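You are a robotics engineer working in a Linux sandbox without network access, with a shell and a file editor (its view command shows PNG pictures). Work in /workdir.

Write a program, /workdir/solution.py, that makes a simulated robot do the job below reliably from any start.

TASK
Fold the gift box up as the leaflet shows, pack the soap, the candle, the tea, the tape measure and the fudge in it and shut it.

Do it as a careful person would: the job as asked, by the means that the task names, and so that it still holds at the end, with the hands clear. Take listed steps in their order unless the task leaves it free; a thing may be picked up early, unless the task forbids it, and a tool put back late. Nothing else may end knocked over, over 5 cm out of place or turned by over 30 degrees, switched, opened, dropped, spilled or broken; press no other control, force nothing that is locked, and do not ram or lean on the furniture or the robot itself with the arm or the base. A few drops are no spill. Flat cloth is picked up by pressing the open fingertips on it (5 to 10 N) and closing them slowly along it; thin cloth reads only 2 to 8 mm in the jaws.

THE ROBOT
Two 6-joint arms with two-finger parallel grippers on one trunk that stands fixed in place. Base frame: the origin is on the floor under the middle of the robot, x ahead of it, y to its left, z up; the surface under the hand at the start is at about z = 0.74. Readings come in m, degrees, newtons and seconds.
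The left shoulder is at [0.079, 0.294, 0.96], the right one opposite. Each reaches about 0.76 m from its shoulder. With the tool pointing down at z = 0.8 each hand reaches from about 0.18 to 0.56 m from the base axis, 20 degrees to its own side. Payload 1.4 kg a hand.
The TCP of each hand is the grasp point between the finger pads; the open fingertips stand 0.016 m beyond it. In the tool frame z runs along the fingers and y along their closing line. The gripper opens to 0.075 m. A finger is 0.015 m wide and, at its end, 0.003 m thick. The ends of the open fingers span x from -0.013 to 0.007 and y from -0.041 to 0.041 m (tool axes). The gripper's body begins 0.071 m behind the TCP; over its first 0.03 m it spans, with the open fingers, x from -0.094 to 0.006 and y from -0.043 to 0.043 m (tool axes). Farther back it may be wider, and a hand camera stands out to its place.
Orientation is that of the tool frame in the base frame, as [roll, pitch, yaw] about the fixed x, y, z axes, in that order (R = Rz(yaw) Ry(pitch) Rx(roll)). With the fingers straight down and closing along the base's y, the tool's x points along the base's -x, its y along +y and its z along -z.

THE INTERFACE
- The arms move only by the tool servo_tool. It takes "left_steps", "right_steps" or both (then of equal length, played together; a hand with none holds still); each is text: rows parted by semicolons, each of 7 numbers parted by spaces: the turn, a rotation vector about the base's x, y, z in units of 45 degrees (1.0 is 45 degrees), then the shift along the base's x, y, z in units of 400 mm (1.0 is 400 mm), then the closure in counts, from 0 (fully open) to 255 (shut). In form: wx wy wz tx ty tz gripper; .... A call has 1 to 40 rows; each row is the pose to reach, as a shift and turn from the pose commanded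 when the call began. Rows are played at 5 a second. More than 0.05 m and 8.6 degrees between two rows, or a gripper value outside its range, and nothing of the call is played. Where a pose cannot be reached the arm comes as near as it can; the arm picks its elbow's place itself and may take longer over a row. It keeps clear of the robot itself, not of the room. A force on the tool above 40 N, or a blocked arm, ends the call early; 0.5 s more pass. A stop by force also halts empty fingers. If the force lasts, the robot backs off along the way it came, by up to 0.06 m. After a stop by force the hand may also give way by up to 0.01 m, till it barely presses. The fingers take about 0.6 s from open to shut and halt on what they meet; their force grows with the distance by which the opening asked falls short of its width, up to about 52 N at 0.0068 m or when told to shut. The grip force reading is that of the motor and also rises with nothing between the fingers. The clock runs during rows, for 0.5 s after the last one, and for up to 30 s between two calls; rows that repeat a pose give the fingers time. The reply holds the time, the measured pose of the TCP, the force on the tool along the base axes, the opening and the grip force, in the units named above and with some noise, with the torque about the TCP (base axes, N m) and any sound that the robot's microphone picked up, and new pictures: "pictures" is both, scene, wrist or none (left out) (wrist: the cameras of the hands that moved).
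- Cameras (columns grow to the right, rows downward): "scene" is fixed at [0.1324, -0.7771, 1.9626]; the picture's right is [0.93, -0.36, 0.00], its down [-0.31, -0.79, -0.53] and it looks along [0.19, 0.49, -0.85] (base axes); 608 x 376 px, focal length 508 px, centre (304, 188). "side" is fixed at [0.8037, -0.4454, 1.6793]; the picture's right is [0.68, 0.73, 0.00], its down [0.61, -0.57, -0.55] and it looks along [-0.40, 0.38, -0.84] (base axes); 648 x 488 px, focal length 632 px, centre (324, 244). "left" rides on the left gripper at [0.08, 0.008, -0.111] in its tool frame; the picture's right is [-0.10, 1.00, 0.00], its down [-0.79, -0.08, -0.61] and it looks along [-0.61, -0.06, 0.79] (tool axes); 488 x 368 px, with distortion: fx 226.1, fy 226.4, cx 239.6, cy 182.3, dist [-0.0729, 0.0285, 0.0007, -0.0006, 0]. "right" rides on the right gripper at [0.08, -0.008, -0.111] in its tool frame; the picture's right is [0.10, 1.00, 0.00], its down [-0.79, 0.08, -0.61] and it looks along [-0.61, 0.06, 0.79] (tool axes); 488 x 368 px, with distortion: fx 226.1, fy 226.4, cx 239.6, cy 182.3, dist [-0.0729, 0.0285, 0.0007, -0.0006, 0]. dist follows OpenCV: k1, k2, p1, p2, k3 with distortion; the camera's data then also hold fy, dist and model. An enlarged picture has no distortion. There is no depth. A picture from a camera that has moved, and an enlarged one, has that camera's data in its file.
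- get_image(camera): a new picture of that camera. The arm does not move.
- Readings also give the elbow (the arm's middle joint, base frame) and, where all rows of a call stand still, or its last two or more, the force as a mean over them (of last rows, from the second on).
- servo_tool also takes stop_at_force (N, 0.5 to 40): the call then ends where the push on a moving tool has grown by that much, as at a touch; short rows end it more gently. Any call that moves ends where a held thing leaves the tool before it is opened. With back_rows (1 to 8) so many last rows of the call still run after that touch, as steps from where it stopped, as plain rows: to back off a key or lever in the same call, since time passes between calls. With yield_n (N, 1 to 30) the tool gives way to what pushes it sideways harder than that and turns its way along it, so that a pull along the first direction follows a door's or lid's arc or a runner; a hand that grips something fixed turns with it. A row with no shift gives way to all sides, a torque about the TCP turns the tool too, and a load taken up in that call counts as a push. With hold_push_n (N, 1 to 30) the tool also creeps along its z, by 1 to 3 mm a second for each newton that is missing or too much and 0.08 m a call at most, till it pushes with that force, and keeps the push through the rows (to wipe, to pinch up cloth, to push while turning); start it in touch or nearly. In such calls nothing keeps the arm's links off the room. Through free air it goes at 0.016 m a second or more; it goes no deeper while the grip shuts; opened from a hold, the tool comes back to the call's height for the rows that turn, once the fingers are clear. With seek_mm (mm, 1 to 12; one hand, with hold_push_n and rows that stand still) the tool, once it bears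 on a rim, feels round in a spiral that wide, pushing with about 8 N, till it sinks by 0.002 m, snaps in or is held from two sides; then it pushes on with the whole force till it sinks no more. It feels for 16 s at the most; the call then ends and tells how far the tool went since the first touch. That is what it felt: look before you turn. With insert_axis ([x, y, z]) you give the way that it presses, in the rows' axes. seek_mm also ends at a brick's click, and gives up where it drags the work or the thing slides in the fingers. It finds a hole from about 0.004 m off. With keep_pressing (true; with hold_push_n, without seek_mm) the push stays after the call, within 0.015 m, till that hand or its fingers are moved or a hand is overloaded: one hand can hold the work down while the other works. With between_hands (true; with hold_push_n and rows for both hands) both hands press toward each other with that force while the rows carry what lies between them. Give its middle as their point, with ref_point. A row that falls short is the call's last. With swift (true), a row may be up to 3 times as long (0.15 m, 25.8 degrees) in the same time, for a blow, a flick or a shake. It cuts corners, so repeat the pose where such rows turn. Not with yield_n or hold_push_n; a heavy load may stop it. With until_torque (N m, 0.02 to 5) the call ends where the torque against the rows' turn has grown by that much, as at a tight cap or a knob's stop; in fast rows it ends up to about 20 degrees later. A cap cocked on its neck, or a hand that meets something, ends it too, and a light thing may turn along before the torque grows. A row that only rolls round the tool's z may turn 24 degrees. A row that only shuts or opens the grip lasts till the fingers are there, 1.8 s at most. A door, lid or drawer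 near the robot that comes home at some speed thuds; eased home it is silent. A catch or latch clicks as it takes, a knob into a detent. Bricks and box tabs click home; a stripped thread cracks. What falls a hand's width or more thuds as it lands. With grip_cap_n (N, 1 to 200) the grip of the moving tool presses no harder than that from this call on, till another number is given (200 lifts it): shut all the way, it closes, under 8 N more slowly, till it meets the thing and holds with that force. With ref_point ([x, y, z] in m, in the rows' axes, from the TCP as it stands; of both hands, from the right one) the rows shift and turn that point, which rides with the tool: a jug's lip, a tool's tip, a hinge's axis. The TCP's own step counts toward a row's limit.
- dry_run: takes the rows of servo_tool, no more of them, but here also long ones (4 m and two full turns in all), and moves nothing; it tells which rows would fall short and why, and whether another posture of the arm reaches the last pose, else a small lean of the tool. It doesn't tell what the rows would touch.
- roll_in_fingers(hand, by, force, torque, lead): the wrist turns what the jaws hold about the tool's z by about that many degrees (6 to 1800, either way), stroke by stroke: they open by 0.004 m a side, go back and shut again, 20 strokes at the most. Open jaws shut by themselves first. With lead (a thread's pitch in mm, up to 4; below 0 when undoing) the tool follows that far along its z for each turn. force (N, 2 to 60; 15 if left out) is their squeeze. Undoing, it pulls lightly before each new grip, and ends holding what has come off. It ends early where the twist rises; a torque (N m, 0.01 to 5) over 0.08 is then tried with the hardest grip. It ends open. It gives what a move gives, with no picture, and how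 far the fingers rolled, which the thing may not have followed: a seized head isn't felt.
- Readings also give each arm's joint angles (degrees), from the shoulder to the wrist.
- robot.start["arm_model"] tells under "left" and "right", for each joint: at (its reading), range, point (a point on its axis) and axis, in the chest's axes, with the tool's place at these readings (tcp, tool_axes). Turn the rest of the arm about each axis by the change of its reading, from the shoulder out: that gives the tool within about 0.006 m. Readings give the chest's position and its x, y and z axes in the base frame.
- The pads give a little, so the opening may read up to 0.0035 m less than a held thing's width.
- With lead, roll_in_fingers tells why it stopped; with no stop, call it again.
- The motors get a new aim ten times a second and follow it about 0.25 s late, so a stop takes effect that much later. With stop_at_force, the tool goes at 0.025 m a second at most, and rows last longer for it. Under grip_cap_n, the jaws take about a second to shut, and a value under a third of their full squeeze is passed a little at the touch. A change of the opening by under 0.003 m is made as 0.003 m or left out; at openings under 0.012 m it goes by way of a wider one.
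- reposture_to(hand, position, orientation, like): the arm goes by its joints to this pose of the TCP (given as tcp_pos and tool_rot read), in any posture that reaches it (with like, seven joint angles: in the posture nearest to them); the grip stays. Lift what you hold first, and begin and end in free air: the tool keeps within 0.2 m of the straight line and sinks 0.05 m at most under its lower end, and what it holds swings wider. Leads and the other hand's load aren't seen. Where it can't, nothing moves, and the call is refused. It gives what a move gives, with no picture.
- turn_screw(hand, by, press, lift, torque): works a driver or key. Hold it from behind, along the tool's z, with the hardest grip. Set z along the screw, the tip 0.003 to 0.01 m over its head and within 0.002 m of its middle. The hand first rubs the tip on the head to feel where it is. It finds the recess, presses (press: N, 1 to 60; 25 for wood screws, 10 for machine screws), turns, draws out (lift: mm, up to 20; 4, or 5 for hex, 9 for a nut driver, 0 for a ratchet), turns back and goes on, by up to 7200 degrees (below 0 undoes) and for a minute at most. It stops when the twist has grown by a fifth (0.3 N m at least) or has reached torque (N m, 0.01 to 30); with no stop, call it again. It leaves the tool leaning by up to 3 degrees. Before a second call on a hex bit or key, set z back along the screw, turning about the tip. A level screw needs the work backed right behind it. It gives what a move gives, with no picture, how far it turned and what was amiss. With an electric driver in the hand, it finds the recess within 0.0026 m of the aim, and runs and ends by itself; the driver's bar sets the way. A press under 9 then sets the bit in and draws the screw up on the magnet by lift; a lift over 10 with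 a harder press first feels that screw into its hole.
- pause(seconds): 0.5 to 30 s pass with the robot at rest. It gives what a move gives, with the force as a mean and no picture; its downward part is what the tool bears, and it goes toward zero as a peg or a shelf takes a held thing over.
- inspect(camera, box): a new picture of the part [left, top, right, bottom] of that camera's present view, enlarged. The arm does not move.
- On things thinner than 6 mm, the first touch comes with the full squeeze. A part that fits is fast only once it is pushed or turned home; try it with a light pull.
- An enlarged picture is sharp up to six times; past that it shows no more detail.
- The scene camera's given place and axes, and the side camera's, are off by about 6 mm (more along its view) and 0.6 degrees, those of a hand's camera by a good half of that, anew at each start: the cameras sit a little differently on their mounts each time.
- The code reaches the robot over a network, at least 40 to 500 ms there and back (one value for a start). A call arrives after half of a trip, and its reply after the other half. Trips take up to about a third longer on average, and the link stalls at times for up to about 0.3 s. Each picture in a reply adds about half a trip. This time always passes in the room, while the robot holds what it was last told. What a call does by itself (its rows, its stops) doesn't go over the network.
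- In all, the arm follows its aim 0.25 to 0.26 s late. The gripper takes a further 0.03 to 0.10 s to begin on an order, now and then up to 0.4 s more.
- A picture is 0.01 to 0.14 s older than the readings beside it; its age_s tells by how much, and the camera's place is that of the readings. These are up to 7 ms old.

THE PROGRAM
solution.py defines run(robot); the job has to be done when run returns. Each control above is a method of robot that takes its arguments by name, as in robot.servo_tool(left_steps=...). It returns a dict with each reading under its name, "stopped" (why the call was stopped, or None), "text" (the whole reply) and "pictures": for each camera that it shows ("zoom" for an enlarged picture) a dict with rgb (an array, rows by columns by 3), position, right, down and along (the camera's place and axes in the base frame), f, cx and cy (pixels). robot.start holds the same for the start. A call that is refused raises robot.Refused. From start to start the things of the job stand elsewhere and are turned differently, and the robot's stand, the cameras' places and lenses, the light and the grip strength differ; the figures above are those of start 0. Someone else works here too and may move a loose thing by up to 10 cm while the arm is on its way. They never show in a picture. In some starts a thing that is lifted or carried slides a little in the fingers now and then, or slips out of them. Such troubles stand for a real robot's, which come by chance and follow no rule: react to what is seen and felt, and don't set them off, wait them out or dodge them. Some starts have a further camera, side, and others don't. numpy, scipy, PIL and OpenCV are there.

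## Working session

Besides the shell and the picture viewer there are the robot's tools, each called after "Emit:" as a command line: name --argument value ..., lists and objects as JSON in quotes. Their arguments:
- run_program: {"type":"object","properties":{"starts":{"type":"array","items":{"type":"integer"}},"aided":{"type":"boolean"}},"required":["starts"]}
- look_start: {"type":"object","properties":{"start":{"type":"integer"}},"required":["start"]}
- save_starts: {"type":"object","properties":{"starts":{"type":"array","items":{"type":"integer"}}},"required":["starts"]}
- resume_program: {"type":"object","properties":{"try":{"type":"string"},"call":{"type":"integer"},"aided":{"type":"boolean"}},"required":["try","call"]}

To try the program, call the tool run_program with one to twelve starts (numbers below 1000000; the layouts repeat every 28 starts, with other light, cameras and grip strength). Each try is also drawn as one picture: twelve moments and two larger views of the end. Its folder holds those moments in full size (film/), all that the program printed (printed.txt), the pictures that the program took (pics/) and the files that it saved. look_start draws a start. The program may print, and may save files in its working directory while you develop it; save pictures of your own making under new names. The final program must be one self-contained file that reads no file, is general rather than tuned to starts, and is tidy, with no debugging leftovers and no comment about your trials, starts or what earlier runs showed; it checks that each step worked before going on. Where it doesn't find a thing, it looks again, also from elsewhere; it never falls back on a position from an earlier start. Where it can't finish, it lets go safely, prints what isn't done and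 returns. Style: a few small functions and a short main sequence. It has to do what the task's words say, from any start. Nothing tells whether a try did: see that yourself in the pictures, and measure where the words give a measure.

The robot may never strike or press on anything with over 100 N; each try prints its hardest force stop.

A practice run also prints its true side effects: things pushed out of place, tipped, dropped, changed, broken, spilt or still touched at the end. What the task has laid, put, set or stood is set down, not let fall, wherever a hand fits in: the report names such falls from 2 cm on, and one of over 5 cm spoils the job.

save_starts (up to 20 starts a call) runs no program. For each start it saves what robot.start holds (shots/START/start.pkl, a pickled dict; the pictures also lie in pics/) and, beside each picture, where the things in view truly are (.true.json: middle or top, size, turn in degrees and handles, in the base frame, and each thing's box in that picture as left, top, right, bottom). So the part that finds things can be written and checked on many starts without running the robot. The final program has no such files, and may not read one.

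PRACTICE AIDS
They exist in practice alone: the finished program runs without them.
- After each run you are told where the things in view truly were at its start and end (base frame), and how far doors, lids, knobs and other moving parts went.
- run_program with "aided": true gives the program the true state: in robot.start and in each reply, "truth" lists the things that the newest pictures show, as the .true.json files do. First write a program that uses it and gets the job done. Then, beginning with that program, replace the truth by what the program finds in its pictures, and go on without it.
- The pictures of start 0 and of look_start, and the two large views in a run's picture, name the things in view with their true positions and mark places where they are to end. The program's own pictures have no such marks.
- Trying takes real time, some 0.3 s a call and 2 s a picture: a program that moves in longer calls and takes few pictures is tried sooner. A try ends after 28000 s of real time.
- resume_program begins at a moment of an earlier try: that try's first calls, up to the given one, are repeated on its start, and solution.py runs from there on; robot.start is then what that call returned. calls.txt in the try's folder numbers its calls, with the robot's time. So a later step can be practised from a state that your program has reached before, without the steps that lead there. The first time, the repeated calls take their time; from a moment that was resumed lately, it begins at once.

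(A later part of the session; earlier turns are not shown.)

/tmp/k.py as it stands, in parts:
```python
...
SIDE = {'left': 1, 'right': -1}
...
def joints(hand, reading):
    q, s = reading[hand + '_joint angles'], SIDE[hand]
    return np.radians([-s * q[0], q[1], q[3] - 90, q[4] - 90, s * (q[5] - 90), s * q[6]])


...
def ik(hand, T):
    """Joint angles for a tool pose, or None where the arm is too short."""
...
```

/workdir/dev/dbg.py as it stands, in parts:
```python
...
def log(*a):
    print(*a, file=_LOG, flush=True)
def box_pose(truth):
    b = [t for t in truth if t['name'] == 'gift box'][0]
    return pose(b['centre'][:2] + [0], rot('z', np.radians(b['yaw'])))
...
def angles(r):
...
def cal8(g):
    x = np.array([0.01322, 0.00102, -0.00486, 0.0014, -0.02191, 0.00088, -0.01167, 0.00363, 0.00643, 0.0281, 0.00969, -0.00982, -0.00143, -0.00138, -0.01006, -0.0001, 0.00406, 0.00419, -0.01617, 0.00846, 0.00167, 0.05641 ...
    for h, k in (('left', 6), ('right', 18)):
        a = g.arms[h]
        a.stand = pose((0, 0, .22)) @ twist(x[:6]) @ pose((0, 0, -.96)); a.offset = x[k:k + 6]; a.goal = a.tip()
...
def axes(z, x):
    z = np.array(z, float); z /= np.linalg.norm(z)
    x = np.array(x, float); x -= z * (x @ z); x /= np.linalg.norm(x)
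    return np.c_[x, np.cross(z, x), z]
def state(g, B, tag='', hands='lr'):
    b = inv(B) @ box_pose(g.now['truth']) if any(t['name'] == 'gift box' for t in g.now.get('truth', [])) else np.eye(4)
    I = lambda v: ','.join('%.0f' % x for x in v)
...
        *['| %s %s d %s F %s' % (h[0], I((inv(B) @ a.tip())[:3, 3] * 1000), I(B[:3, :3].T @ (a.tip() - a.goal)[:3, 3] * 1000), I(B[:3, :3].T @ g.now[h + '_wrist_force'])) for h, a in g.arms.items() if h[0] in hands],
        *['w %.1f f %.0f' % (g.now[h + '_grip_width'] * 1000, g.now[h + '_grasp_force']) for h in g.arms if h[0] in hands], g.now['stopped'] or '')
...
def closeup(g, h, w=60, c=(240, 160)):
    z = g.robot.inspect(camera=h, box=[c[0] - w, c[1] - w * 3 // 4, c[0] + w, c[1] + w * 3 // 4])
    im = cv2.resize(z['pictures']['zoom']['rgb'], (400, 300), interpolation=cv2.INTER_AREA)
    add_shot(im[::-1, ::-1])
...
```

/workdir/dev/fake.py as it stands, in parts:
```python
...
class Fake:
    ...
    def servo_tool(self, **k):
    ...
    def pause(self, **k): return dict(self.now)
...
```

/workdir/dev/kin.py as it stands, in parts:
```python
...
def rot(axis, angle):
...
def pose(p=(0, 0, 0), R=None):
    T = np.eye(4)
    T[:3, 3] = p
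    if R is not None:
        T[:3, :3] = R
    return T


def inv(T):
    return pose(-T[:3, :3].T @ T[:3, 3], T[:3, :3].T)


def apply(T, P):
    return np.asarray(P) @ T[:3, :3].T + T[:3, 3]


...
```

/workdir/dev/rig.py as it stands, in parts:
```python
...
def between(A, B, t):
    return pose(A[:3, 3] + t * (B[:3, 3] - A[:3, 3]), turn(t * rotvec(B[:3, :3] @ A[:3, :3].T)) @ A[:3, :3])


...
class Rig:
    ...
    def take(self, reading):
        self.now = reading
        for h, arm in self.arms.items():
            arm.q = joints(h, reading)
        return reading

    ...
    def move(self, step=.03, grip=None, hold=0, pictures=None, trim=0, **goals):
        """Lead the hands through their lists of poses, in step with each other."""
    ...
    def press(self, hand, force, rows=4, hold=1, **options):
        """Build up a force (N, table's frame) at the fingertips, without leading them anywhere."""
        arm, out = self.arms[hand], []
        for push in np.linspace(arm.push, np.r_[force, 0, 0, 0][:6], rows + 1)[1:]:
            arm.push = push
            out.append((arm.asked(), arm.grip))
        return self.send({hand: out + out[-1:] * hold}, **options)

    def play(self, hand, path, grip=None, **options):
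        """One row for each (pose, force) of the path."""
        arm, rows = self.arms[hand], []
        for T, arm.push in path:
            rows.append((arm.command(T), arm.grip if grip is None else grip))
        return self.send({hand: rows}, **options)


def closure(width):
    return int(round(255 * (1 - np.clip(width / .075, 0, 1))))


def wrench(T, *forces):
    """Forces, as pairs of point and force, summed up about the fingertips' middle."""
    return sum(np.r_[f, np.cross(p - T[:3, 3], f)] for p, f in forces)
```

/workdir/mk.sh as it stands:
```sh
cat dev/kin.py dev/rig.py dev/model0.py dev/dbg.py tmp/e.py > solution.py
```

```bash
cd /workdir; cat dev/model0.py dev/dbg.py dev/fake.py
```

```text
import cv2
from scipy.ndimage import map_coordinates
HALF = [(0, -196), (32, -196), (33, -199), (64, -199), (65, -196), (81, -196), (84.5, -144), (88, -142), (88, -99), (90, -99), (90, -150), (124, -150), (134, -130), (134, -90), (135.6, -90),
        (135.6, 90), (134, 90), (134, 125), (124, 146), (90, 146), (90, 143), (83, 143), (83, 147), (96, 152), (110, 168), (122, 192), (122, 292), (83, 308), (83, 315), (78, 315), (66, 354), (0, 354)]
OUTLINE = np.array(HALF + [(-x, y) for x, y in HALF[-2:0:-1]], float) / 1000


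def cam_pose(p):
    return pose(p['position'], np.array([p['right'], p['down'], p['along']], float).T)


def project(p, C, P):
    X = (np.asarray(P) - C[:3, 3]) @ C[:3, :3]
    x, y = X[..., 0] / X[..., 2], X[..., 1] / X[..., 2]
    if 'dist' in p:
        k1, k2, p1, p2, k3 = p['dist']
        r = np.minimum(x * x + y * y, 3)
        x, y = x * k + 2 * p1 * x * y + p2 * (r + 2 * x * x), y * k + p1 * (r + 2 * y * y) + 2 * p2 * x * y
    return np.stack([p['cx'] + p['f'] * x, p['cy'] + p.get('fy', p['f']) * y], -1)


def tealness(rgb):
    f = cv2.GaussianBlur(rgb.astype(np.float32), (0, 0), .7)
    return (f[..., 1] - f[..., 0]) / (f[..., 1] + f[..., 0] + 8)


def outline_points(step=.004):
    P, N = [], []
    for a, b in zip(OUTLINE, np.roll(OUTLINE, -1, 0)):
        L = np.linalg.norm(b - a)
        if L < .012: continue
        n = int(L / step)
        for t in np.linspace(.003 / L, 1 - .003 / L, n):
            P.append(np.r_[a + t * (b - a), 0]); N.append(np.r_[(b - a)[1] / L, -(b - a)[0] / L, 0])
    return np.array(P), np.array(N)


def twist(x):
    return pose(x[:3], turn(x[3:]))


def fit_flat(p, B, C=None, reaches=(35, 25, 15, 8, 4, 3, 3)):
    P0, N = outline_points()
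    P0, N = apply(B, P0), N @ B[:3, :3].T
    f = cv2.GaussianBlur(p['rgb'].astype(np.float32), (0, 0), .7)
    te = tealness(p['rgb']); lin = f[..., 1] - f[..., 0]; red = f[..., 0]
    H, W = te.shape
    C0 = cam_pose(p) if C is None else C
    x = np.zeros(6)
    for reach in reaches:
        C = C0 @ twist(x)
        facing = ((C[:3, 3] - P0) * N).sum(1) > 0
        P = P0.copy(); P[:, 2] = np.where(facing, .74, .7425)
        uv = project(p, C, P)
        t = project(p, C, P + .001 * np.cross([0, 0, 1], N)) - uv
        n = np.c_[t[:, 1], -t[:, 0]]; n /= np.linalg.norm(n, axis=1)[:, None]
        n *= np.sign((n * (project(p, C, P + .001 * N) - uv)).sum(1))[:, None]
        s = np.arange(-reach - 3, reach + 3.1, .5)
        Q = uv[:, None] + s[None, :, None] * n[:, None]
        v = map_coordinates(te, [Q[..., 1], Q[..., 0]], order=1, cval=np.nan)
        rr = map_coordinates(red, [Q[..., 1], Q[..., 0]], order=1, cval=np.nan)
        sc = np.where((v[:, :-12] > .12) & (v[:, 12:] < -.08) & (rr[:, 12:] > 60), rr[:, 7:-5] - rr[:, 5:-7], 0) * np.exp(-.5 * (s[6:-6] / reach) ** 2)
        sc = np.nan_to_num(sc)
        k = sc.argmax(1); ok = (sc.max(1) > 3) & ((P - C[:3, 3]) @ C[:3, 2] > .03)
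        kk = np.clip(k, 2, sc.shape[1] - 3); ii = np.arange(len(k))
        g5 = np.maximum(np.array([sc[ii, kk + d] for d in range(-2, 3)]) - .5 * sc.max(1), 0)
        a, b, c = sc[ii, kk - 2], sc[ii, kk], sc[ii, kk + 2]
        tgt = uv + (s[6:-6][kk] + np.clip(.5 * (a - c) / np.minimum(a - 2 * b + c, -1e-6), -.5, .5))[:, None] * n
        for it in range(4):
            res = lambda x: ((project(p, C0 @ twist(x), P[ok]) - tgt[ok]) * n[ok]).sum(1)
            r = res(x); J = np.array([(res(x + 1e-5 * e) - r) / 1e-5 for e in np.eye(6)]).T
            w = 1 / (1 + (r / max(.7, reach / 5)) ** 2)
            pr = np.diag([1 / .03 ** 2] * 3 + [1 / .1 ** 2] * 3) * max(1, reach ** 2 / 4)
            A = J.T @ (J * w[:, None]) + pr
            x = x - np.linalg.solve(A, J.T @ (w * r) + pr @ x)
    return C0 @ twist(x), np.median(abs(r)), int((abs(r) < 1).sum()), np.linalg.inv(A)
import pickle, cv2
np.set_printoptions(precision=4, suppress=True, linewidth=170)
_LOG = open('out.txt', 'w')
def log(*a):
    print(*a, file=_LOG, flush=True)
def box_pose(truth):
    b = [t for t in truth if t['name'] == 'gift box'][0]
    return pose(b['centre'][:2] + [0], rot('z', np.radians(b['yaw'])))
def short(n):
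    return ''.join(w[0] for w in n.split()).upper() if n not in ('lid',) else 'LID'
def angles(r):
    return {short(t['name'][9:]): round(t['now'], 1) for t in r.get('truth', []) if 'now' in t}
def cal8(g):
    x = np.array([0.01322, 0.00102, -0.00486, 0.0014, -0.02191, 0.00088, -0.01167, 0.00363, 0.00643, 0.0281, 0.00969, -0.00982, -0.00143, -0.00138, -0.01006, -0.0001, 0.00406, 0.00419, -0.01617, 0.00846, 0.00167, 0.05641, 0.02362, 0.02681, -0.0016, -0.00121, 0.00245, -0.00284, 0.00526, 0.0042])
    for h, k in (('left', 6), ('right', 18)):
        a = g.arms[h]
        a.stand = pose((0, 0, .22)) @ twist(x[:6]) @ pose((0, 0, -.96)); a.offset = x[k:k + 6]; a.goal = a.tip()
def mm(v):
    return (np.asarray(v) * 1000).round(1)
def azim(h, p):
    return np.degrees(np.arctan2(p[1] - .3 * SIDE[h], p[0] - .06))
def axes(z, x):
    z = np.array(z, float); z /= np.linalg.norm(z)
    x = np.array(x, float); x -= z * (x @ z); x /= np.linalg.norm(x)
    return np.c_[x, np.cross(z, x), z]
def state(g, B, tag='', hands='lr'):
    b = inv(B) @ box_pose(g.now['truth']) if any(t['name'] == 'gift box' for t in g.now.get('truth', [])) else np.eye(4)
    I = lambda v: ','.join('%.0f' % x for x in v)
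    log(tag, ' '.join('%s=%g' % kv for kv in sorted(angles(g.now).items()) if abs(kv[1]) > .6), '| box', I(list(b[:2, 3] * 1000) + [np.degrees(np.arctan2(b[1, 0], b[0, 0]))]),
        *['| %s %s d %s F %s' % (h[0], I((inv(B) @ a.tip())[:3, 3] * 1000), I(B[:3, :3].T @ (a.tip() - a.goal)[:3, 3] * 1000), I(B[:3, :3].T @ g.now[h + '_wrist_force'])) for h, a in g.arms.items() if h[0] in hands],
        *['w %.1f f %.0f' % (g.now[h + '_grip_width'] * 1000, g.now[h + '_grasp_force']) for h in g.arms if h[0] in hands], g.now['stopped'] or '')
_SH = []
def closeup(g, h, w=60, c=(240, 160)):
    z = g.robot.inspect(camera=h, box=[c[0] - w, c[1] - w * 3 // 4, c[0] + w, c[1] + w * 3 // 4])
    im = cv2.resize(z['pictures']['zoom']['rgb'], (400, 300), interpolation=cv2.INTER_AREA)
    add_shot(im[::-1, ::-1])
def add_shot(im, n=4):
    im = (255 * (im / 255.) ** .7).astype(np.uint8).copy()
    cv2.putText(im, str(len(_SH)), (4, 16), 0, .6, (255, 255, 0), 2)
    _SH.append(im); S = _SH + [0 * im] * (-len(_SH) % n)
    cv2.imwrite('sheet.png', np.vstack([np.hstack(S[i:i + n]) for i in range(0, len(S), n)])[..., ::-1])

_take = Rig.take
def _noted(self, r):
    for l in r['text'].split('\n'):
        if not l.startswith(('time_s', 'left_', 'right_', 'chest', 'left joints', 'right joints', 'truth')) and l.strip(): log('  NOTE', l[:260])
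    return _take(self, r)
Rig.take = _noted
"""Kinematic stand-in for dry checks: python3 dev/fake.py START"""
import sys, pickle, json, glob, os, runpy, numpy as np
sys.path.insert(0, '/workdir/dev')
import kin
from kin import *
class Fake:
    class Refused(Exception): pass
    def __init__(self, n):
        self.start = pickle.load(open('/workdir/shots/%d/start.pkl' % n, 'rb'))
        d = json.load(open('/workdir/shots/%d/pics/000_scene.true.json' % n))
        self.start['truth'] = [dict(t, now=20) if 'now' in t else t for t in d['things']]
        self.now = dict(self.start); self.T = {h: fk(h, joints(h, self.start)) for h in SIDE}; self.calls = 0; self.rows = 0
    def servo_tool(self, **k):
        self.calls += 1
        r = dict(self.now, stopped=None, text='')
        for h in SIDE:
            if h + '_steps' in k:
                rows = np.array([x.split() for x in k[h + '_steps'].split(';')], float)
                for x in rows:
                    T = pose(self.T[h][:3, 3] + .4 * x[3:6], turn(x[:3] * np.pi / 4) @ self.T[h][:3, :3])
                    if margin(h, T) < 0: print('call', self.calls, h, 'margin', round(margin(h, T), 1), T[:3, 3].round(3), None if ik(h, T) is None else np.degrees(ik(h, T)).round())
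                self.T[h] = T; q = np.degrees(ik(h, T)); s = SIDE[h]
                r[h + '_joint angles'] = [-s * q[0], q[1], 0, q[2] + 90, q[3] + 90, s * q[4] + 90, s * q[5]]
        self.now = r
        return r
    def inspect(self, **k): return {'pictures': {'zoom': self.start['pictures']['left']}}
    def get_image(self, camera): return {'pictures': {camera: self.start['pictures'][camera]}}
    def pause(self, **k): return dict(self.now)
os.makedirs('/tmp/fk', exist_ok=True); os.chdir('/tmp/fk')
f = Fake(int(sys.argv[1]))
runpy.run_path('/workdir/solution.py')['run'](f)
print('ok', f.calls)
```

Emit:
run_program --starts '[8]' --aided true

```text
start 8: the program ran to its end; ended at 27 s after 18 calls; force stops 0; side effects: none; picture: runs/024_start8/film.png
truly, at the start (base frame, m): gift box middle [0.424, 0.001, 0.741], turned -173.0 degrees; soap middle [0.319, 0.248, 0.75], turned 177.0 degrees; gift box inside top [0.424, -0.001, 0.743], turned -173.0 degrees; candle middle [0.412, 0.268, 0.75], turned 73.0 degrees; tea middle [0.542, 0.242, 0.75], turned -84.0 degrees; tape measure middle [0.35, -0.38, 0.749], turned 42.0 degrees; fudge middle [0.391, -0.501, 0.75], turned 57.0 degrees; gift box right lid wing middle [0.353, -0.241, 0.741], turned to 0.0 degrees (shut 90.0, open 0.0); gift box right back ear middle [0.329, -0.128, 0.741], turned to 0.0 degrees (shut 90.0, open 0.0); gift box lid middle [0.453, -0.224, 0.741], turned to 0.0 degrees (shut 90.0, open 0.0); gift box back wall middle [0.439, -0.114, 0.741], turned to -0.0 degrees (shut 90.0, open 0.0); gift box right side middle [0.313, -0.013, 0.741], turned to 0.0 degrees (shut 90.0, open 0.0); gift box lid flap middle [0.467, -0.33, 0.741], turned to 0.0 degrees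 (shut 90.0, open 0.0); gift box left lid wing middle [0.554, -0.214, 0.741], turned to 0.0 degrees (shut 90.0, open 0.0); gift box left back ear middle [0.549, -0.099, 0.741], turned to 0.0 degrees (shut 90.0, open 0.0); gift box left side middle [0.534, 0.016, 0.741], turned to 0.0 degrees (shut 90.0, open 0.0)
truly, at the end (base frame, m): gift box middle [0.422, 0.004, 0.742], turned -173.0 degrees; soap middle [0.319, 0.248, 0.75], turned 177.0 degrees; gift box inside top [0.422, 0.002, 0.743], turned -173.0 degrees; candle middle [0.412, 0.268, 0.75], turned 73.0 degrees; tea middle [0.542, 0.242, 0.75], turned -84.0 degrees; tape measure middle [0.35, -0.38, 0.749], turned 42.0 degrees; fudge middle [0.391, -0.501, 0.75], turned 57.0 degrees; gift box lid flap middle [0.465, -0.327, 0.742], turned to 1.3 degrees (shut 90.0, open 0.0); gift box lid middle [0.451, -0.221, 0.741], turned to 0.1 degrees (shut 90.0, open 0.0); gift box right lid wing middle [0.351, -0.237, 0.742], turned to 0.5 degrees (shut 90.0, open 0.0); gift box left lid wing middle [0.552, -0.212, 0.742], turned to 0.3 degrees (shut 90.0, open 0.0); gift box back wall middle [0.437, -0.111, 0.742], turned to -0.2 degrees (shut 90.0, open 0.0); gift box right back ear middle [0.327, -0.125, 0.742], turned to 0.0 degrees (shut 90.0, open 0.0); gift box left back ear middle [0.547, -0.097, 0.742], turned to 0.1 degrees (shut 90.0, open 0.0); gift box right side middle [0.312, -0.01, 0.742], turned to 0.1 degrees (shut 90.0, open 0.0); gift box left side middle [0.533, 0.018, 0.742], turned to 0.1 degrees (shut 90.0, open 0.0)
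truly, parts that move: gift box right lid wing turns from 90 (shut) to 0 (open) degrees: 0 at the start, 0 to 0.5 on the way, 0.5 at the end; gift box right back ear turns from 90 (shut) to 0 (open) degrees: 0 at the start, 0 to 0 on the way, 0 at the end; gift box lid turns from 90 (shut) to 0 (open) degrees: 0 at the start, 0 to 0.1 on the way, 0.1 at the end; gift box back wall turns from 90 (shut) to 0 (open) degrees: -0 at the start, -0.2 to -0 on the way, -0.2 at the end; gift box right side turns from 90 (shut) to 0 (open) degrees: 0 at the start, 0 to 0.1 on the way, 0.1 at the end; gift box lid flap turns from 90 (shut) to 0 (open) degrees: 0 at the start, 0 to 8.9 on the way, 1.3 at the end; gift box left lid wing turns from 90 (shut) to 0 (open) degrees: 0 at the start, 0 to 0.3 on the way, 0.3 at the end; gift box left back ear turns from 90 (shut) to 0 (open) degrees: 0 at the start, 0 to 0.1 on the way, 0.1 at the end
```

```bash
cd /workdir; cat $(ls -d runs/*|tail -1)/out.txt; ls $(ls -d runs/*|tail -1)
```

```text
down  | box 0,0,-0 | r 30,331,0 d 0,-0,-1 F -0,-0,3 w 62.1 f 0 
pressed  | box 0,0,-0 | r 31,331,-3 d 1,1,-4 F -1,-2,17 w 61.8 f 0 
pinched  | box 0,2,1 | r 31,330,-2 d 1,4,-3 F -3,2,12 w 54.7 f 12 
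  up 4 LF=4.7 | box 0,2,1 | r 30,331,1 d 0,4,-2 F -3,2,10 w 54.4 f 10 
  up 8 LF=8.7 | box 0,2,1 | r 30,330,2 d 0,3,-2 F -3,1,8 w 54.1 f 8 
  up 16 LF=1 | box 0,2,1 | r 30,327,5 d -0,1,-2 F -3,0,5 w 42.9 f 0 
  up 28 LF=1 | box 1,7,1 | r 31,318,2 d 1,-7,-9 F -1,0,8 w 11.2 f 0 
  up 44 LF=1 | box 1,8,-0 | r 31,311,1 d 1,-10,-15 F 2,3,6 w 0.0 f 7 
open LF=1.3 | box 2,-2,-0 | r 31,329,21 d 1,8,6 F -1,5,12 w 73.9 f 0 
off LF=1.3 | box 2,-3,-0 | r 20,324,73 d -10,3,8 F -0,0,1 w 74.9 f 0 
calls.txt
film
film.png
out.txt
pics
printed.txt
sheet.png
solution.py
```

View /workdir/runs/024_start8/sheet.png

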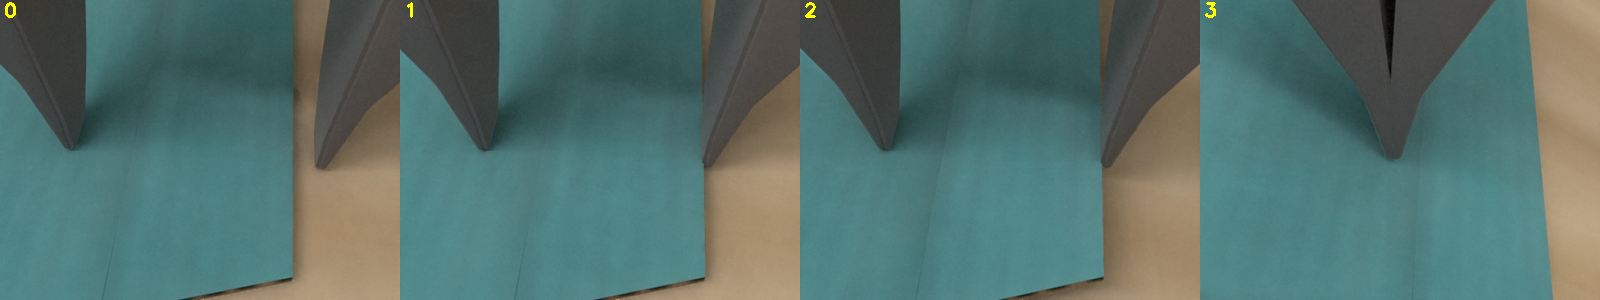

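View /workdir/runs/024_start8/film.png

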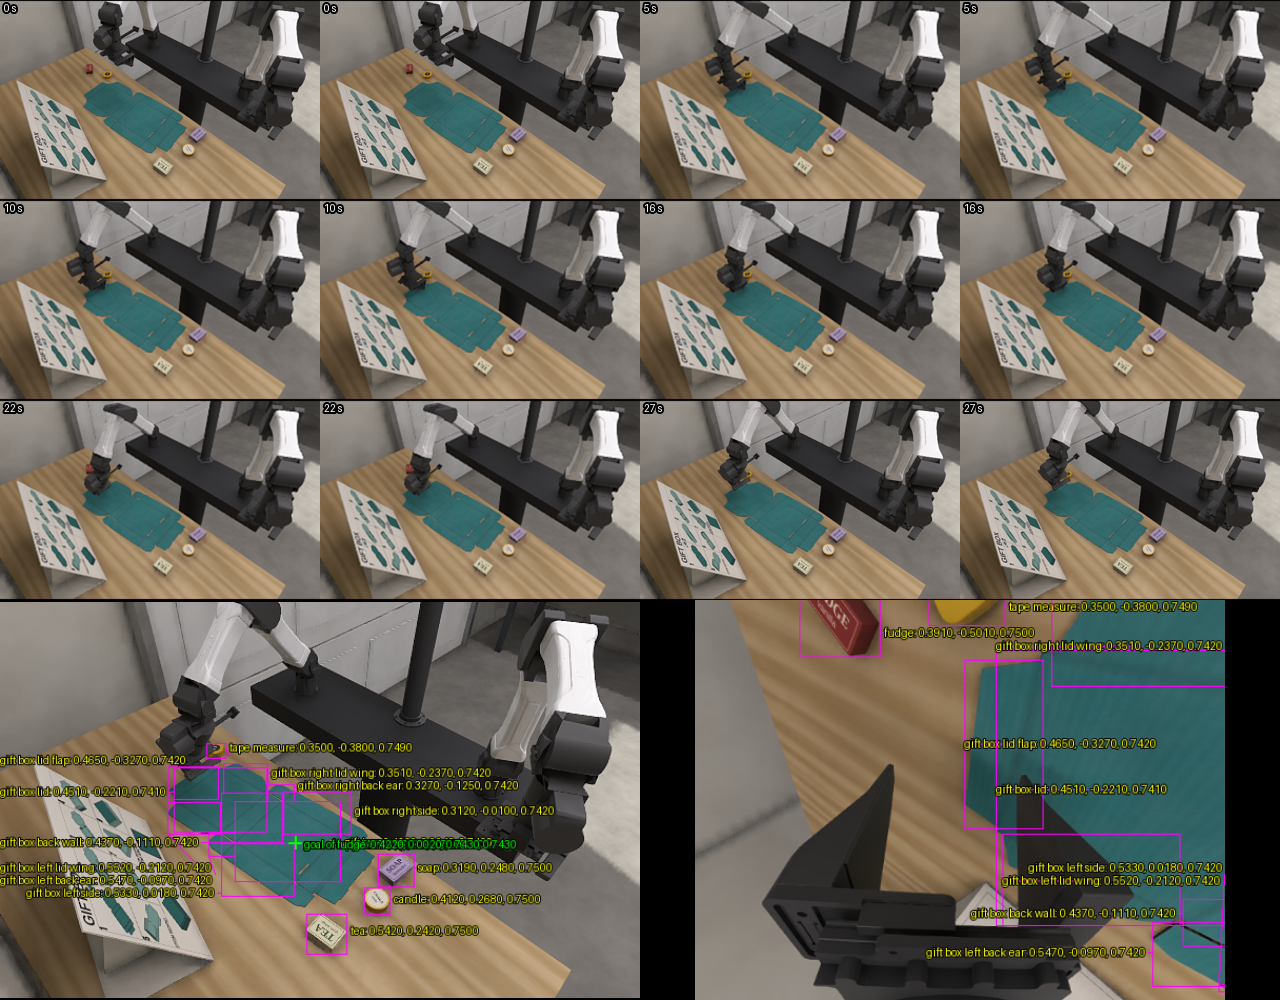

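```bash
cd /workdir; cat > dev/box.py <<'EOF'


# The blank, lying flat (mm): x to the box's right, y toward the lid. Parent, hinge, outward heading, outline.
def mirrored(points):
    return [(-x, y) for x, y in points[::-1]]


def both(points):
    return points + mirrored(points)


PANELS = {
    'base': (None, (0, 0), 90, both([(86.5, -91.7), (86.5, 91.6)])),
    'FW': ('base', (0, -91.7), -90, both([(88, -140.5), (88, -91.7)])),
    'WT': ('FW', (0, -140.5), -90, both([(85, -147.4), (87, -140.5)])),
    'IW': ('WT', (0, -147.4), -90, both([(32, -196), (33, -199), (64, -199), (65, -196), (81, -196), (84.5, -147.4)])),
    'BW': ('base', (0, 91.6), 90, both([(88, 91.6), (88, 140.7)])),
    'LID': ('BW', (0, 140.7), 90, both([(82, 140.7), (82, 313.6)])),
    'LF': ('LID', (0, 313.6), 90, both([(78, 313.6), (66, 354)])),
    'RS': ('base', (86.5, 0), 0, [(86.5, -90), (135.6, -90), (135.6, 90), (86.5, 90)]),
    'RFE': ('RS', (112, -88), -90, [(90, -150), (124, -150), (134, -130), (134, -88), (90, -88)]),
    'RBE': ('RS', (112, 88), 90, [(90, 88), (134, 88), (134, 125), (124, 146), (90, 146)]),
    'RLW': ('LID', (82, 242), 0, [(82, 147), (96, 152), (110, 168), (122, 192), (122, 292), (82, 308)]),
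}
for name in ('RS', 'RFE', 'RBE', 'RLW'):
    parent, (hx, hy), heading, shape = PANELS[name]
    PANELS['L' + name[1:]] = ('LS' if parent == 'RS' else parent, (-hx, hy), 180 - heading, mirrored(shape))
CARD = .003


def flat_hinge(name):
    """A frame on the flat blank's crease: x along it, y out along the panel, z up."""
    _, (x, y), heading, _ = PANELS[name]
    return pose((x / 1000, y / 1000, CARD / 2), rot('z', np.radians(heading - 90)))


HINGES = {name: flat_hinge(name) for name in PANELS}
WIDTH = {name: apply(inv(HINGES[name]), np.c_[np.array(p[3]) / 1000, np.zeros(len(p[3]))])[:, 1].max() for name, p in PANELS.items()}


def bend(degrees):
    return pose(R=rot('x', np.radians(degrees)))


def folded(B, angles):
    """For each panel, where its points of the flat blank go."""
    out = {'base': B}
    for name, (parent, *_) in list(PANELS.items())[1:]:
        out[name] = out[parent] @ HINGES[name] @ bend(angles.get(name, 0)) @ inv(HINGES[name])
    return out


def hinge(B, angles, name, along=0.):
    return folded(B, angles)[PANELS[name][0]] @ HINGES[name] @ pose((along, 0, 0))
EOF
echo 'cat dev/kin.py dev/rig.py dev/box.py dev/model0.py dev/dbg.py tmp/e.py > solution.py' > mk.sh
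cat > tmp/e.py <<'EOF'
def pinch_lift(g, h, B, key, along=0, d=.014, N=10, P=16, top=40, f=1, table=.3):
    arm, L = g.arms[h], WIDTH[key]
    H = hinge(B, {}, key, along)
    def at(theta, gap=0):
        i, o = np.array([0, -d, .0015]), bend(theta)[:3, :3] @ (0, L + gap, -.0015)
        y = (o - i) / np.linalg.norm(o - i)
        T = H @ pose((i + o) / 2, axes((0, y[2], -y[1]), (f, 0, 0)))
        return T, apply(H, i), apply(H, o)
    log('---', key, d, N, P, table)
    T, i, o = at(0, .008)
    up = lambda z: pose((0, 0, z)) @ T
    g.move(**{h: up(.04)}, grip=closure(L + d + .007)); g.move(**{h: up(.008)}, step=.01); g.move(**{h: up(0)}, step=.003, hold=1)
    g.press(h, wrench(T, (i, np.array([0, 0, -P + 2])), (o, np.array([0, 0, -2])))); state(g, B, 'pressed', h[0])
    T, i, o = at(0)
    g.play(h, [(between(arm.goal, T, t), arm.push) for t in (.3, .6, 1, 1, 1, 1)], grip=255, grip_cap_n=N); state(g, B, 'pinched', h[0])
    a0 = 0
    for a1 in (8, 14, 20, 30, top):
        path = []
        for a in np.arange(a0 + 2, a1 + 1, 2):
            T, i, o = at(a)
            n = (H @ bend(a))[:3, 2]
            path.append((T, wrench(T, (i, np.array([0, 0, -P]) - H[:3, 1] * table * (P - 7) * min(1, a / 6)), (o, n * .27 / L * min(1, a / 12)))))
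        g.play(h, path, pictures='wrist'); a0 = a1; state(g, B, '  up %d' % a1, h[0])
        if a1 == 14: closeup(g, h, 80)
        if angles(g.now).get(key, 0) < 3: break
    else:
        g.take(g.robot.pause(seconds=3))
    g.play(h, [(T, arm.push)] * 2, grip=0, grip_cap_n=200)
    g.press(h, (0, 0, 0)); g.move(**{h: pose((0, 0, .05)) @ T}, pictures='both'); state(g, B, 'off', h[0])
    return angles(g.now).get(key, 0) > 8


def run(robot):
    g = Rig(robot); cal8(g)
    B = box_pose(robot.start['truth'])
    for d, N, P, t in ((.025, 16, 22, 0), (.025, 22, 26, 0), (.012, 16, 22, .2), (.025, 28, 30, .2)):
        if pinch_lift(g, 'right', B, 'LF', .03, d, N, P, table=t): break
        B = box_pose(g.now['truth'])
EOF
sh mk.sh; python3 dev/fake.py 8
```

```text
ok 13
```

Emit:
run_program --starts '[8]' --aided true

```text
start 8: the program ran to its end; ended at 64 s after 39 calls; force stops 1, the hardest at 45 N; side effects: none; picture: runs/025_start8/film.png
truly, at the start (base frame, m): gift box middle [0.424, 0.001, 0.741], turned -173.0 degrees; soap middle [0.319, 0.248, 0.75], turned 177.0 degrees; gift box inside top [0.424, -0.001, 0.743], turned -173.0 degrees; candle middle [0.412, 0.268, 0.75], turned 73.0 degrees; tea middle [0.542, 0.242, 0.75], turned -84.0 degrees; tape measure middle [0.35, -0.38, 0.749], turned 42.0 degrees; fudge middle [0.391, -0.501, 0.75], turned 57.0 degrees; gift box right lid wing middle [0.353, -0.241, 0.741], turned to 0.0 degrees (shut 90.0, open 0.0); gift box right back ear middle [0.329, -0.128, 0.741], turned to 0.0 degrees (shut 90.0, open 0.0); gift box lid middle [0.453, -0.224, 0.741], turned to 0.0 degrees (shut 90.0, open 0.0); gift box back wall middle [0.439, -0.114, 0.741], turned to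 -0.0 degrees (shut 90.0, open 0.0); gift box right side middle [0.313, -0.013, 0.741], turned to 0.0 degrees (shut 90.0, open 0.0); gift box lid flap middle [0.467, -0.33, 0.741], turned to 0.0 degrees (shut 90.0, open 0.0); gift box left lid wing middle [0.554, -0.214, 0.741], turned to 0.0 degrees (shut 90.0, open 0.0); gift box left back ear middle [0.549, -0.099, 0.741], turned to 0.0 degrees (shut 90.0, open 0.0); gift box left side middle [0.534, 0.016, 0.741], turned to 0.0 degrees (shut 90.0, open 0.0)
truly, at the end (base frame, m): gift box middle [0.426, 0.033, 0.742], turned -173.0 degrees; soap middle [0.319, 0.248, 0.75], turned 177.0 degrees; gift box inside top [0.426, 0.032, 0.743], turned -173.0 degrees; candle middle [0.412, 0.268, 0.75], turned 73.0 degrees; tea middle [0.542, 0.242, 0.75], turned -84.0 degrees; tape measure middle [0.35, -0.38, 0.749], turned 42.0 degrees; fudge middle [0.391, -0.501, 0.75], turned 57.0 degrees; gift box lid flap middle [0.465, -0.298, 0.747], turned to 14.6 degrees (shut 90.0, open 0.0); gift box lid middle [0.452, -0.192, 0.741], turned to 0.0 degrees (shut 90.0, open 0.0); gift box right lid wing middle [0.352, -0.208, 0.742], turned to 0.2 degrees (shut 90.0, open 0.0); gift box left lid wing middle [0.553, -0.184, 0.742], turned to 0.6 degrees (shut 90.0, open 0.0); gift box back wall middle [0.439, -0.082, 0.742], turned to -0.0 degrees (shut 90.0, open 0.0); gift box right back ear middle [0.329, -0.095, 0.742], turned to 0.0 degrees (shut 90.0, open 0.0); gift box left back ear middle [0.549, -0.069, 0.742], turned to 0.0 degrees (shut 90.0, open 0.0); gift box right side middle [0.315, 0.02, 0.742], turned to 0.0 degrees (shut 90.0, open 0.0); gift box left side middle [0.536, 0.046, 0.742], turned to 0.1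 degrees (shut 90.0, open 0.0)
truly, parts that move: gift box right lid wing turns from 90 (shut) to 0 (open) degrees: 0 at the start, 0 to 0.2 on the way, 0.2 at the end; gift box right back ear turns from 90 (shut) to 0 (open) degrees: 0 at the start, 0 to 0 on the way, 0 at the end; gift box lid turns from 90 (shut) to 0 (open) degrees: 0 at the start, -0.3 to 0.2 on the way, 0 at the end; gift box back wall turns from 90 (shut) to 0 (open) degrees: -0 at the start, -0.2 to 0.1 on the way, -0 at the end; gift box right side turns from 90 (shut) to 0 (open) degrees: 0 at the start, 0 to 0 on the way, 0 at the end; gift box lid flap turns from 90 (shut) to 0 (open) degrees: 0 at the start, -0.1 to 34.4 on the way, 14.6 at the end; gift box left lid wing turns from 90 (shut) to 0 (open) degrees: 0 at the start, 0 to 0.6 on the way, 0.6 at the end; gift box left back ear turns from 90 (shut) to 0 (open) degrees: 0 at the start, 0 to 0 on the way, 0 at the end
```

```bash
cd /workdir; cat $(ls -d runs/*|tail -1)/out.txt
```

```text
--- LF 0.025 16 22 0
pressed  | box 0,0,-0 | r 32,326,-4 d 2,0,-6 F -1,-3,23 w 71.7 f 0 
pinched  | box 0,2,1 | r 31,325,-3 d 1,4,-4 F -3,3,17 w 66.2 f 15 
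  up 8 LF=8.8 | box 0,2,1 | r 31,324,1 d 1,3,-3 F -2,1,13 w 65.9 f 13 
  up 14 LF=15 | box 0,2,1 | r 32,323,4 d 2,2,-3 F -2,2,12 w 65.6 f 10 
  up 20 LF=3.6 | box 0,1,-0 | r 32,316,5 d 2,-4,-4 F -2,-1,10 w 49.0 f 0 
  up 30 LF=3.6 | box 0,3,-0 | r 33,304,1 d 3,-15,-10 F -1,-2,16 w 16.3 f 0 
  up 40 LF=3.6 | box 1,7,-0 | r 32,296,-0 d 2,-21,-15 F 1,-1,11 w 0.0 f 6 
  NOTE right hand out of reach, approached as far as the arm can: row 1 (row 1: the arm can't take that pose from this posture; short by 0.0 m and 4.0 degrees)
off LF=3.6 | box -0,-9,-0 | r 39,294,27 d 9,-23,-38 F -2,1,-0 w 74.9 f 0 
--- LF 0.025 22 26 0
  NOTE stops so far: 1, the hardest at 45 N
  NOTE stopped in row 4 (right hand): the force on the tool passed its limit at 45 N (the readings are from after the stop); the commanded pose is now the measured one
pressed  | box 0,0,-0 | r 47,306,3 d 0,0,0 F -1,-1,10 w 74.6 f 0 stopped in row 4 (right hand): the force on the tool passed its limit at 45 N (the readings are from after the stop); the commanded pose is now the measured one
  NOTE stops so far: 1, the hardest at 45 N
pinched  | box -0,-2,1 | r 43,320,2 d 13,-2,1 F 4,-2,6 w 41.9 f 0 
  NOTE stops so far: 1, the hardest at 45 N
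  up 8  | box -0,-3,1 | r 43,322,-2 d 13,0,-6 F -2,-1,20 w 9.9 f 0 
  NOTE stops so far: 1, the hardest at 45 N
  NOTE stops so far: 1, the hardest at 45 N
  NOTE stops so far: 1, the hardest at 45 N
off LF=2.7 | box -5,-19,-0 | r 27,328,50 d -3,6,-4 F 0,0,-0 w 74.9 f 0 
--- LF 0.012 16 22 0.2
  NOTE stops so far: 1, the hardest at 45 N
  NOTE stops so far: 1, the hardest at 45 N
  NOTE stops so far: 1, the hardest at 45 N
  NOTE stops so far: 1, the hardest at 45 N
pressed LF=2.7 | box 0,0,-0 | r 37,332,-4 d 7,1,-6 F -0,-5,29 w 58.2 f 0 
  NOTE stops so far: 1, the hardest at 45 N
pinched LF=4.1 | box -1,4,-0 | r 36,334,-5 d 6,6,-7 F 1,1,28 w 50.6 f 12 
  NOTE stops so far: 1, the hardest at 45 N
  up 8 LF=10.1 | box -1,3,-0 | r 36,330,-0 d 6,2,-5 F -3,5,18 w 50.2 f 9 
  NOTE stops so far: 1, the hardest at 45 N
  up 14 LF=15.6 | box -1,3,-0 | r 36,329,2 d 6,2,-4 F -2,5,16 w 49.6 f 14 
  NOTE stops so far: 1, the hardest at 45 N
  up 20 LF=20.4 | box -1,3,-0 | r 36,328,4 d 6,2,-4 F -3,4,15 w 49.3 f 12 
  NOTE stops so far: 1, the hardest at 45 N
  up 30 LF=29.1 | box -1,3,-0 | r 36,329,6 d 6,3,-5 F -1,6,18 w 42.6 f 9 
  NOTE stops so far: 1, the hardest at 45 N
  up 40 LF=34.3 | box -1,3,-0 | r 35,329,7 d 5,5,-7 F 2,8,20 w 37.8 f 12 
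  NOTE stops so far: 1, the hardest at 45 N
  NOTE stops so far: 1, the hardest at 45 N
  NOTE stops so far: 1, the hardest at 45 N
  NOTE stops so far: 1, the hardest at 45 N
off LF=14.6 | box -0,-3,-0 | r 29,328,60 d -1,5,-5 F -0,1,-0 w 74.6 f 0 
```

```bash
cd /workdir; head -c 1500 runs/025_start8/calls.txt; echo; python3 - <<'EOF'
import re
src=open('/workdir/dev/fake.py').read()
src=src.replace("self.T[h] = T; q = np.degrees(ik(h, T)); s = SIDE[h]","self.T[h] = T; q = np.degrees(ik(h, T)); s = SIDE[h]; print(self.calls, h, q.round(), T[:3,3].round(3)) if len(sys.argv) > 2 else 0")
open('/workdir/dev/fake.py','w').write(src)
EOF
python3 dev/fake.py 8 v
```

```text
1 2.2 s servo_tool
2 3.7 s servo_tool
3 5.2 s servo_tool
4 6.8 s servo_tool
5 8.7 s servo_tool
6 10.1 s servo_tool
7 11.6 s servo_tool
8 11.8 s inspect
9 13.8 s servo_tool
10 15.9 s servo_tool
11 17.6 s servo_tool
12 21.4 s pause
13 23.6 s servo_tool
14 25.3 s servo_tool
15 26.4 s servo_tool
16 28.1 s servo_tool
17 29.6 s servo_tool
18 31.0 s servo_tool
19 32.4 s servo_tool
20 34.3 s servo_tool
21 35.8 s servo_tool
22 37.3 s servo_tool
23 38.9 s servo_tool
24 40.0 s servo_tool
25 41.0 s servo_tool
26 42.4 s servo_tool
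27 43.9 s servo_tool
28 45.5 s servo_tool
29 47.4 s servo_tool
30 48.9 s servo_tool
31 50.2 s servo_tool
32 50.4 s inspect
33 51.7 s servo_tool
34 54.2 s servo_tool
35 56.1 s servo_tool
36 59.8 s pause
37 61.1 s servo_tool
38 62.7 s servo_tool
39 63.8 s servo_tool

1 right [ -4.  41.   2. -47.   2.  11.] [ 0.445 -0.327  0.793]
2 right [ -4.  45.   6. -52.   2.  11.] [ 0.431 -0.326  0.754]
3 right [ -4.  46.   6. -54.   2.  11.] [ 0.431 -0.326  0.746]
4 right [ -4.  51.   9. -58.  -1.  11.] [ 0.404 -0.334  0.704]
5 right [ -2.  48.   9. -58.  -1.   8.] [ 0.417 -0.324  0.721]
6 right [  0.  46.  10. -58.  -7.   6.] [ 0.421 -0.325  0.734]
7 right [  2.  45.  10. -57. -10.   3.] [ 0.422 -0.317  0.74 ]
8 right [  4.  45.  11. -58. -12.   1.] [ 0.42  -0.31   0.741]
9 right [  7.  48.  11. -58. -15.  -2.] [ 0.407 -0.298  0.724]
10 right [ 10.  49.   9. -56. -18.  -6.] [ 0.411 -0.284  0.728]
11 right [ 10.  49.   9. -56. -18.  -6.] [ 0.411 -0.284  0.728]
12 right [  9.  44.   7. -53. -25.  -4.] [ 0.434 -0.307  0.767]
13 right [  9.  36.   4. -44. -25.  -4.] [ 0.441 -0.305  0.836]
ok 13
```

```bash
cd /workdir; cp tmp/e.py tmp/e_pinch.py; cat > tmp/e.py <<'EOF'
def run(robot):
    r = robot.start
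    log(np.degrees(joints('right', r)).round(1), r['right_tcp_pos'], r['right_tool_rot'])
    log(robot.dry_run(right_steps='0 0 0 0 0 0 0; 0 0 0 0 0 0 0')['text'])
    r = robot.servo_tool(right_steps='0 0 0 0 0 0 0; 0 0 0 0 0 0 0')
    log(np.degrees(joints('right', r)).round(1), r['text'])
    r = robot.servo_tool(right_steps='0 0 0 0 0 0.1 0; 0 0 0 0 0 0.2 0')
    log(np.degrees(joints('right', r)).round(1), r['text'])
EOF
sh mk.sh
```

```text
(no output)
```

Emit:
resume_program --try "runs/025_start8" --call 12

```text
start 8: the program ran to its end; ended at 25 s after 3 calls; force stops 0; side effects: none; picture: runs/026_start8/film.png
truly, at the start (base frame, m): gift box middle [0.424, 0.001, 0.741], turned -173.0 degrees; soap middle [0.319, 0.248, 0.75], turned 177.0 degrees; gift box inside top [0.424, -0.001, 0.743], turned -173.0 degrees; candle middle [0.412, 0.268, 0.75], turned 73.0 degrees; tea middle [0.542, 0.242, 0.75], turned -84.0 degrees; tape measure middle [0.35, -0.38, 0.749], turned 42.0 degrees; fudge middle [0.391, -0.501, 0.75], turned 57.0 degrees; gift box right lid wing middle [0.353, -0.241, 0.741], turned to 0.0 degrees (shut 90.0, open 0.0); gift box right back ear middle [0.329, -0.128, 0.741], turned to 0.0 degrees (shut 90.0, open 0.0); gift box lid middle [0.453, -0.224, 0.741], turned to 0.0 degrees (shut 90.0, open 0.0); gift box back wall middle [0.439, -0.114, 0.741], turned to -0.0 degrees (shut 90.0, open 0.0); gift box right side middle [0.313, -0.013, 0.741], turned to 0.0 degrees (shut 90.0, open 0.0); gift box lid flap middle [0.467, -0.33, 0.741], turned to 0.0 degrees (shut 90.0, open 0.0); gift box left lid wing middle [0.554, -0.214, 0.741], turned to 0.0 degrees (shut 90.0, open 0.0); gift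 box left back ear middle [0.549, -0.099, 0.741], turned to 0.0 degrees (shut 90.0, open 0.0); gift box left side middle [0.534, 0.016, 0.741], turned to 0.0 degrees (shut 90.0, open 0.0)
truly, at the end (base frame, m): gift box middle [0.422, 0.008, 0.742], turned -173.0 degrees; soap middle [0.319, 0.248, 0.75], turned 177.0 degrees; gift box inside top [0.422, 0.007, 0.743], turned -173.0 degrees; candle middle [0.412, 0.268, 0.75], turned 73.0 degrees; tea middle [0.542, 0.242, 0.75], turned -84.0 degrees; tape measure middle [0.35, -0.38, 0.749], turned 42.0 degrees; fudge middle [0.391, -0.501, 0.75], turned 57.0 degrees; gift box lid flap middle [0.461, -0.323, 0.743], turned to 3.6 degrees (shut 90.0, open 0.0); gift box lid middle [0.448, -0.217, 0.741], turned to 0.0 degrees (shut 90.0, open 0.0); gift box right lid wing middle [0.348, -0.233, 0.742], turned to 0.3 degrees (shut 90.0, open 0.0); gift box left lid wing middle [0.549, -0.209, 0.742], turned to 0.5 degrees (shut 90.0, open 0.0); gift box back wall middle [0.435, -0.107, 0.742], turned to -0.0 degrees (shut 90.0, open 0.0); gift box right back ear middle [0.325, -0.12, 0.742], turned to -0.0 degrees (shut 90.0, open 0.0); gift box left back ear middle [0.546, -0.094, 0.742], turned to 0.0 degrees (shut 90.0, open 0.0); gift box right side middle [0.311, -0.005, 0.742], turned to 0.1 degrees (shut 90.0, open 0.0); gift box left side middle [0.532, 0.021, 0.742], turned to 0.0 degrees (shut 90.0, open 0.0)
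truly, parts that move: gift box right lid wing turns from 90 (shut) to 0 (open) degrees: 0 at the start, 0 to 0.3 on the way, 0.3 at the end; gift box right back ear turns from 90 (shut) to 0 (open) degrees: 0 at the start, 0 to 0 on the way, -0 at the end; gift box lid turns from 90 (shut) to 0 (open) degrees: 0 at the start, 0 to 0.2 on the way, 0 at the end; gift box back wall turns from 90 (shut) to 0 (open) degrees: -0 at the start, -0.2 to -0 on the way, -0 at the end; gift box right side turns from 90 (shut) to 0 (open) degrees: 0 at the start, 0 to 0.1 on the way, 0.1 at the end; gift box lid flap turns from 90 (shut) to 0 (open) degrees: 0 at the start, 0 to 15.3 on the way, 3.6 at the end; gift box left lid wing turns from 90 (shut) to 0 (open) degrees: 0 at the start, 0 to 0.5 on the way, 0.5 at the end; gift box left back ear turns from 90 (shut) to 0 (open) degrees: 0 at the start, 0 to 0 on the way, 0 at the end
```

```bash
cd /workdir; cat $(ls -d runs/*|tail -1)/out.txt | grep -v '^left_'
```

```text
[ 10.3  44.9   7.9 -54.7 -20.2  -4.8] [0.4301, -0.2875, 0.7553] [-160.0, 3.6, -174.2]
every row is in reach
[  9.6  43.3   7.6 -53.1 -25.   -3.6] time_s: 24.0
right_tcp_pos: [0.433, -0.3055, 0.7727]
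right_tool_rot: [-155.1, 3.7, -173.7]
right_wrist_force: [0.4, -2.3, 5.1]
right_mean force: [-0.16, -2.48, 5.1]
right_wrist_torque: [0.08, 0.02, -0.01]
right_grip_width: 0.0746
right_grasp_force: 0.1
right_joint angles: [9.6, 43.3, 0.0, 97.6, 36.9, 115.0, 3.6]
right_elbow: [0.258, -0.2661, 1.152]
right hand out of reach, approached as far as the arm can: row 1 (row 1: the arm can't take that pose from this posture; short by 0.0 m and 4.0 degrees)
right joints allow a turn about the tool's z of: [110.0, -120.0]
chest position: [-0.0002, -0.0001, 0.9599]
chest axes: [[1.0, 0.0, 0.0001], [0.0, 1.0, 0.0], [-0.0001, 0.0, 1.0]]
[ 11.4  37.5  11.  -50.  -21.6  -5.3] time_s: 25.0
right_tcp_pos: [0.4151, -0.2873, 0.795]
right_tool_rot: [-158.6, 3.5, -173.6]
right_wrist_force: [0.4, -0.1, -0.6]
right_wrist_torque: [-0.02, 0.0, 0.04]
right_grip_width: 0.0749
right_grasp_force: 0.2
right_joint angles: [11.4, 37.5, 0.0, 101.0, 40.0, 111.6, 5.3]
right_elbow: [0.2371, -0.2639, 1.1701]
right joints allow a turn about the tool's z of: [110.0, -130.0]
chest position: [-0.0001, -0.0001, 0.9599]
chest axes: [[1.0, 0.0, 0.0], [0.0, 1.0, 0.0], [0.0, 0.0, 1.0]]
```

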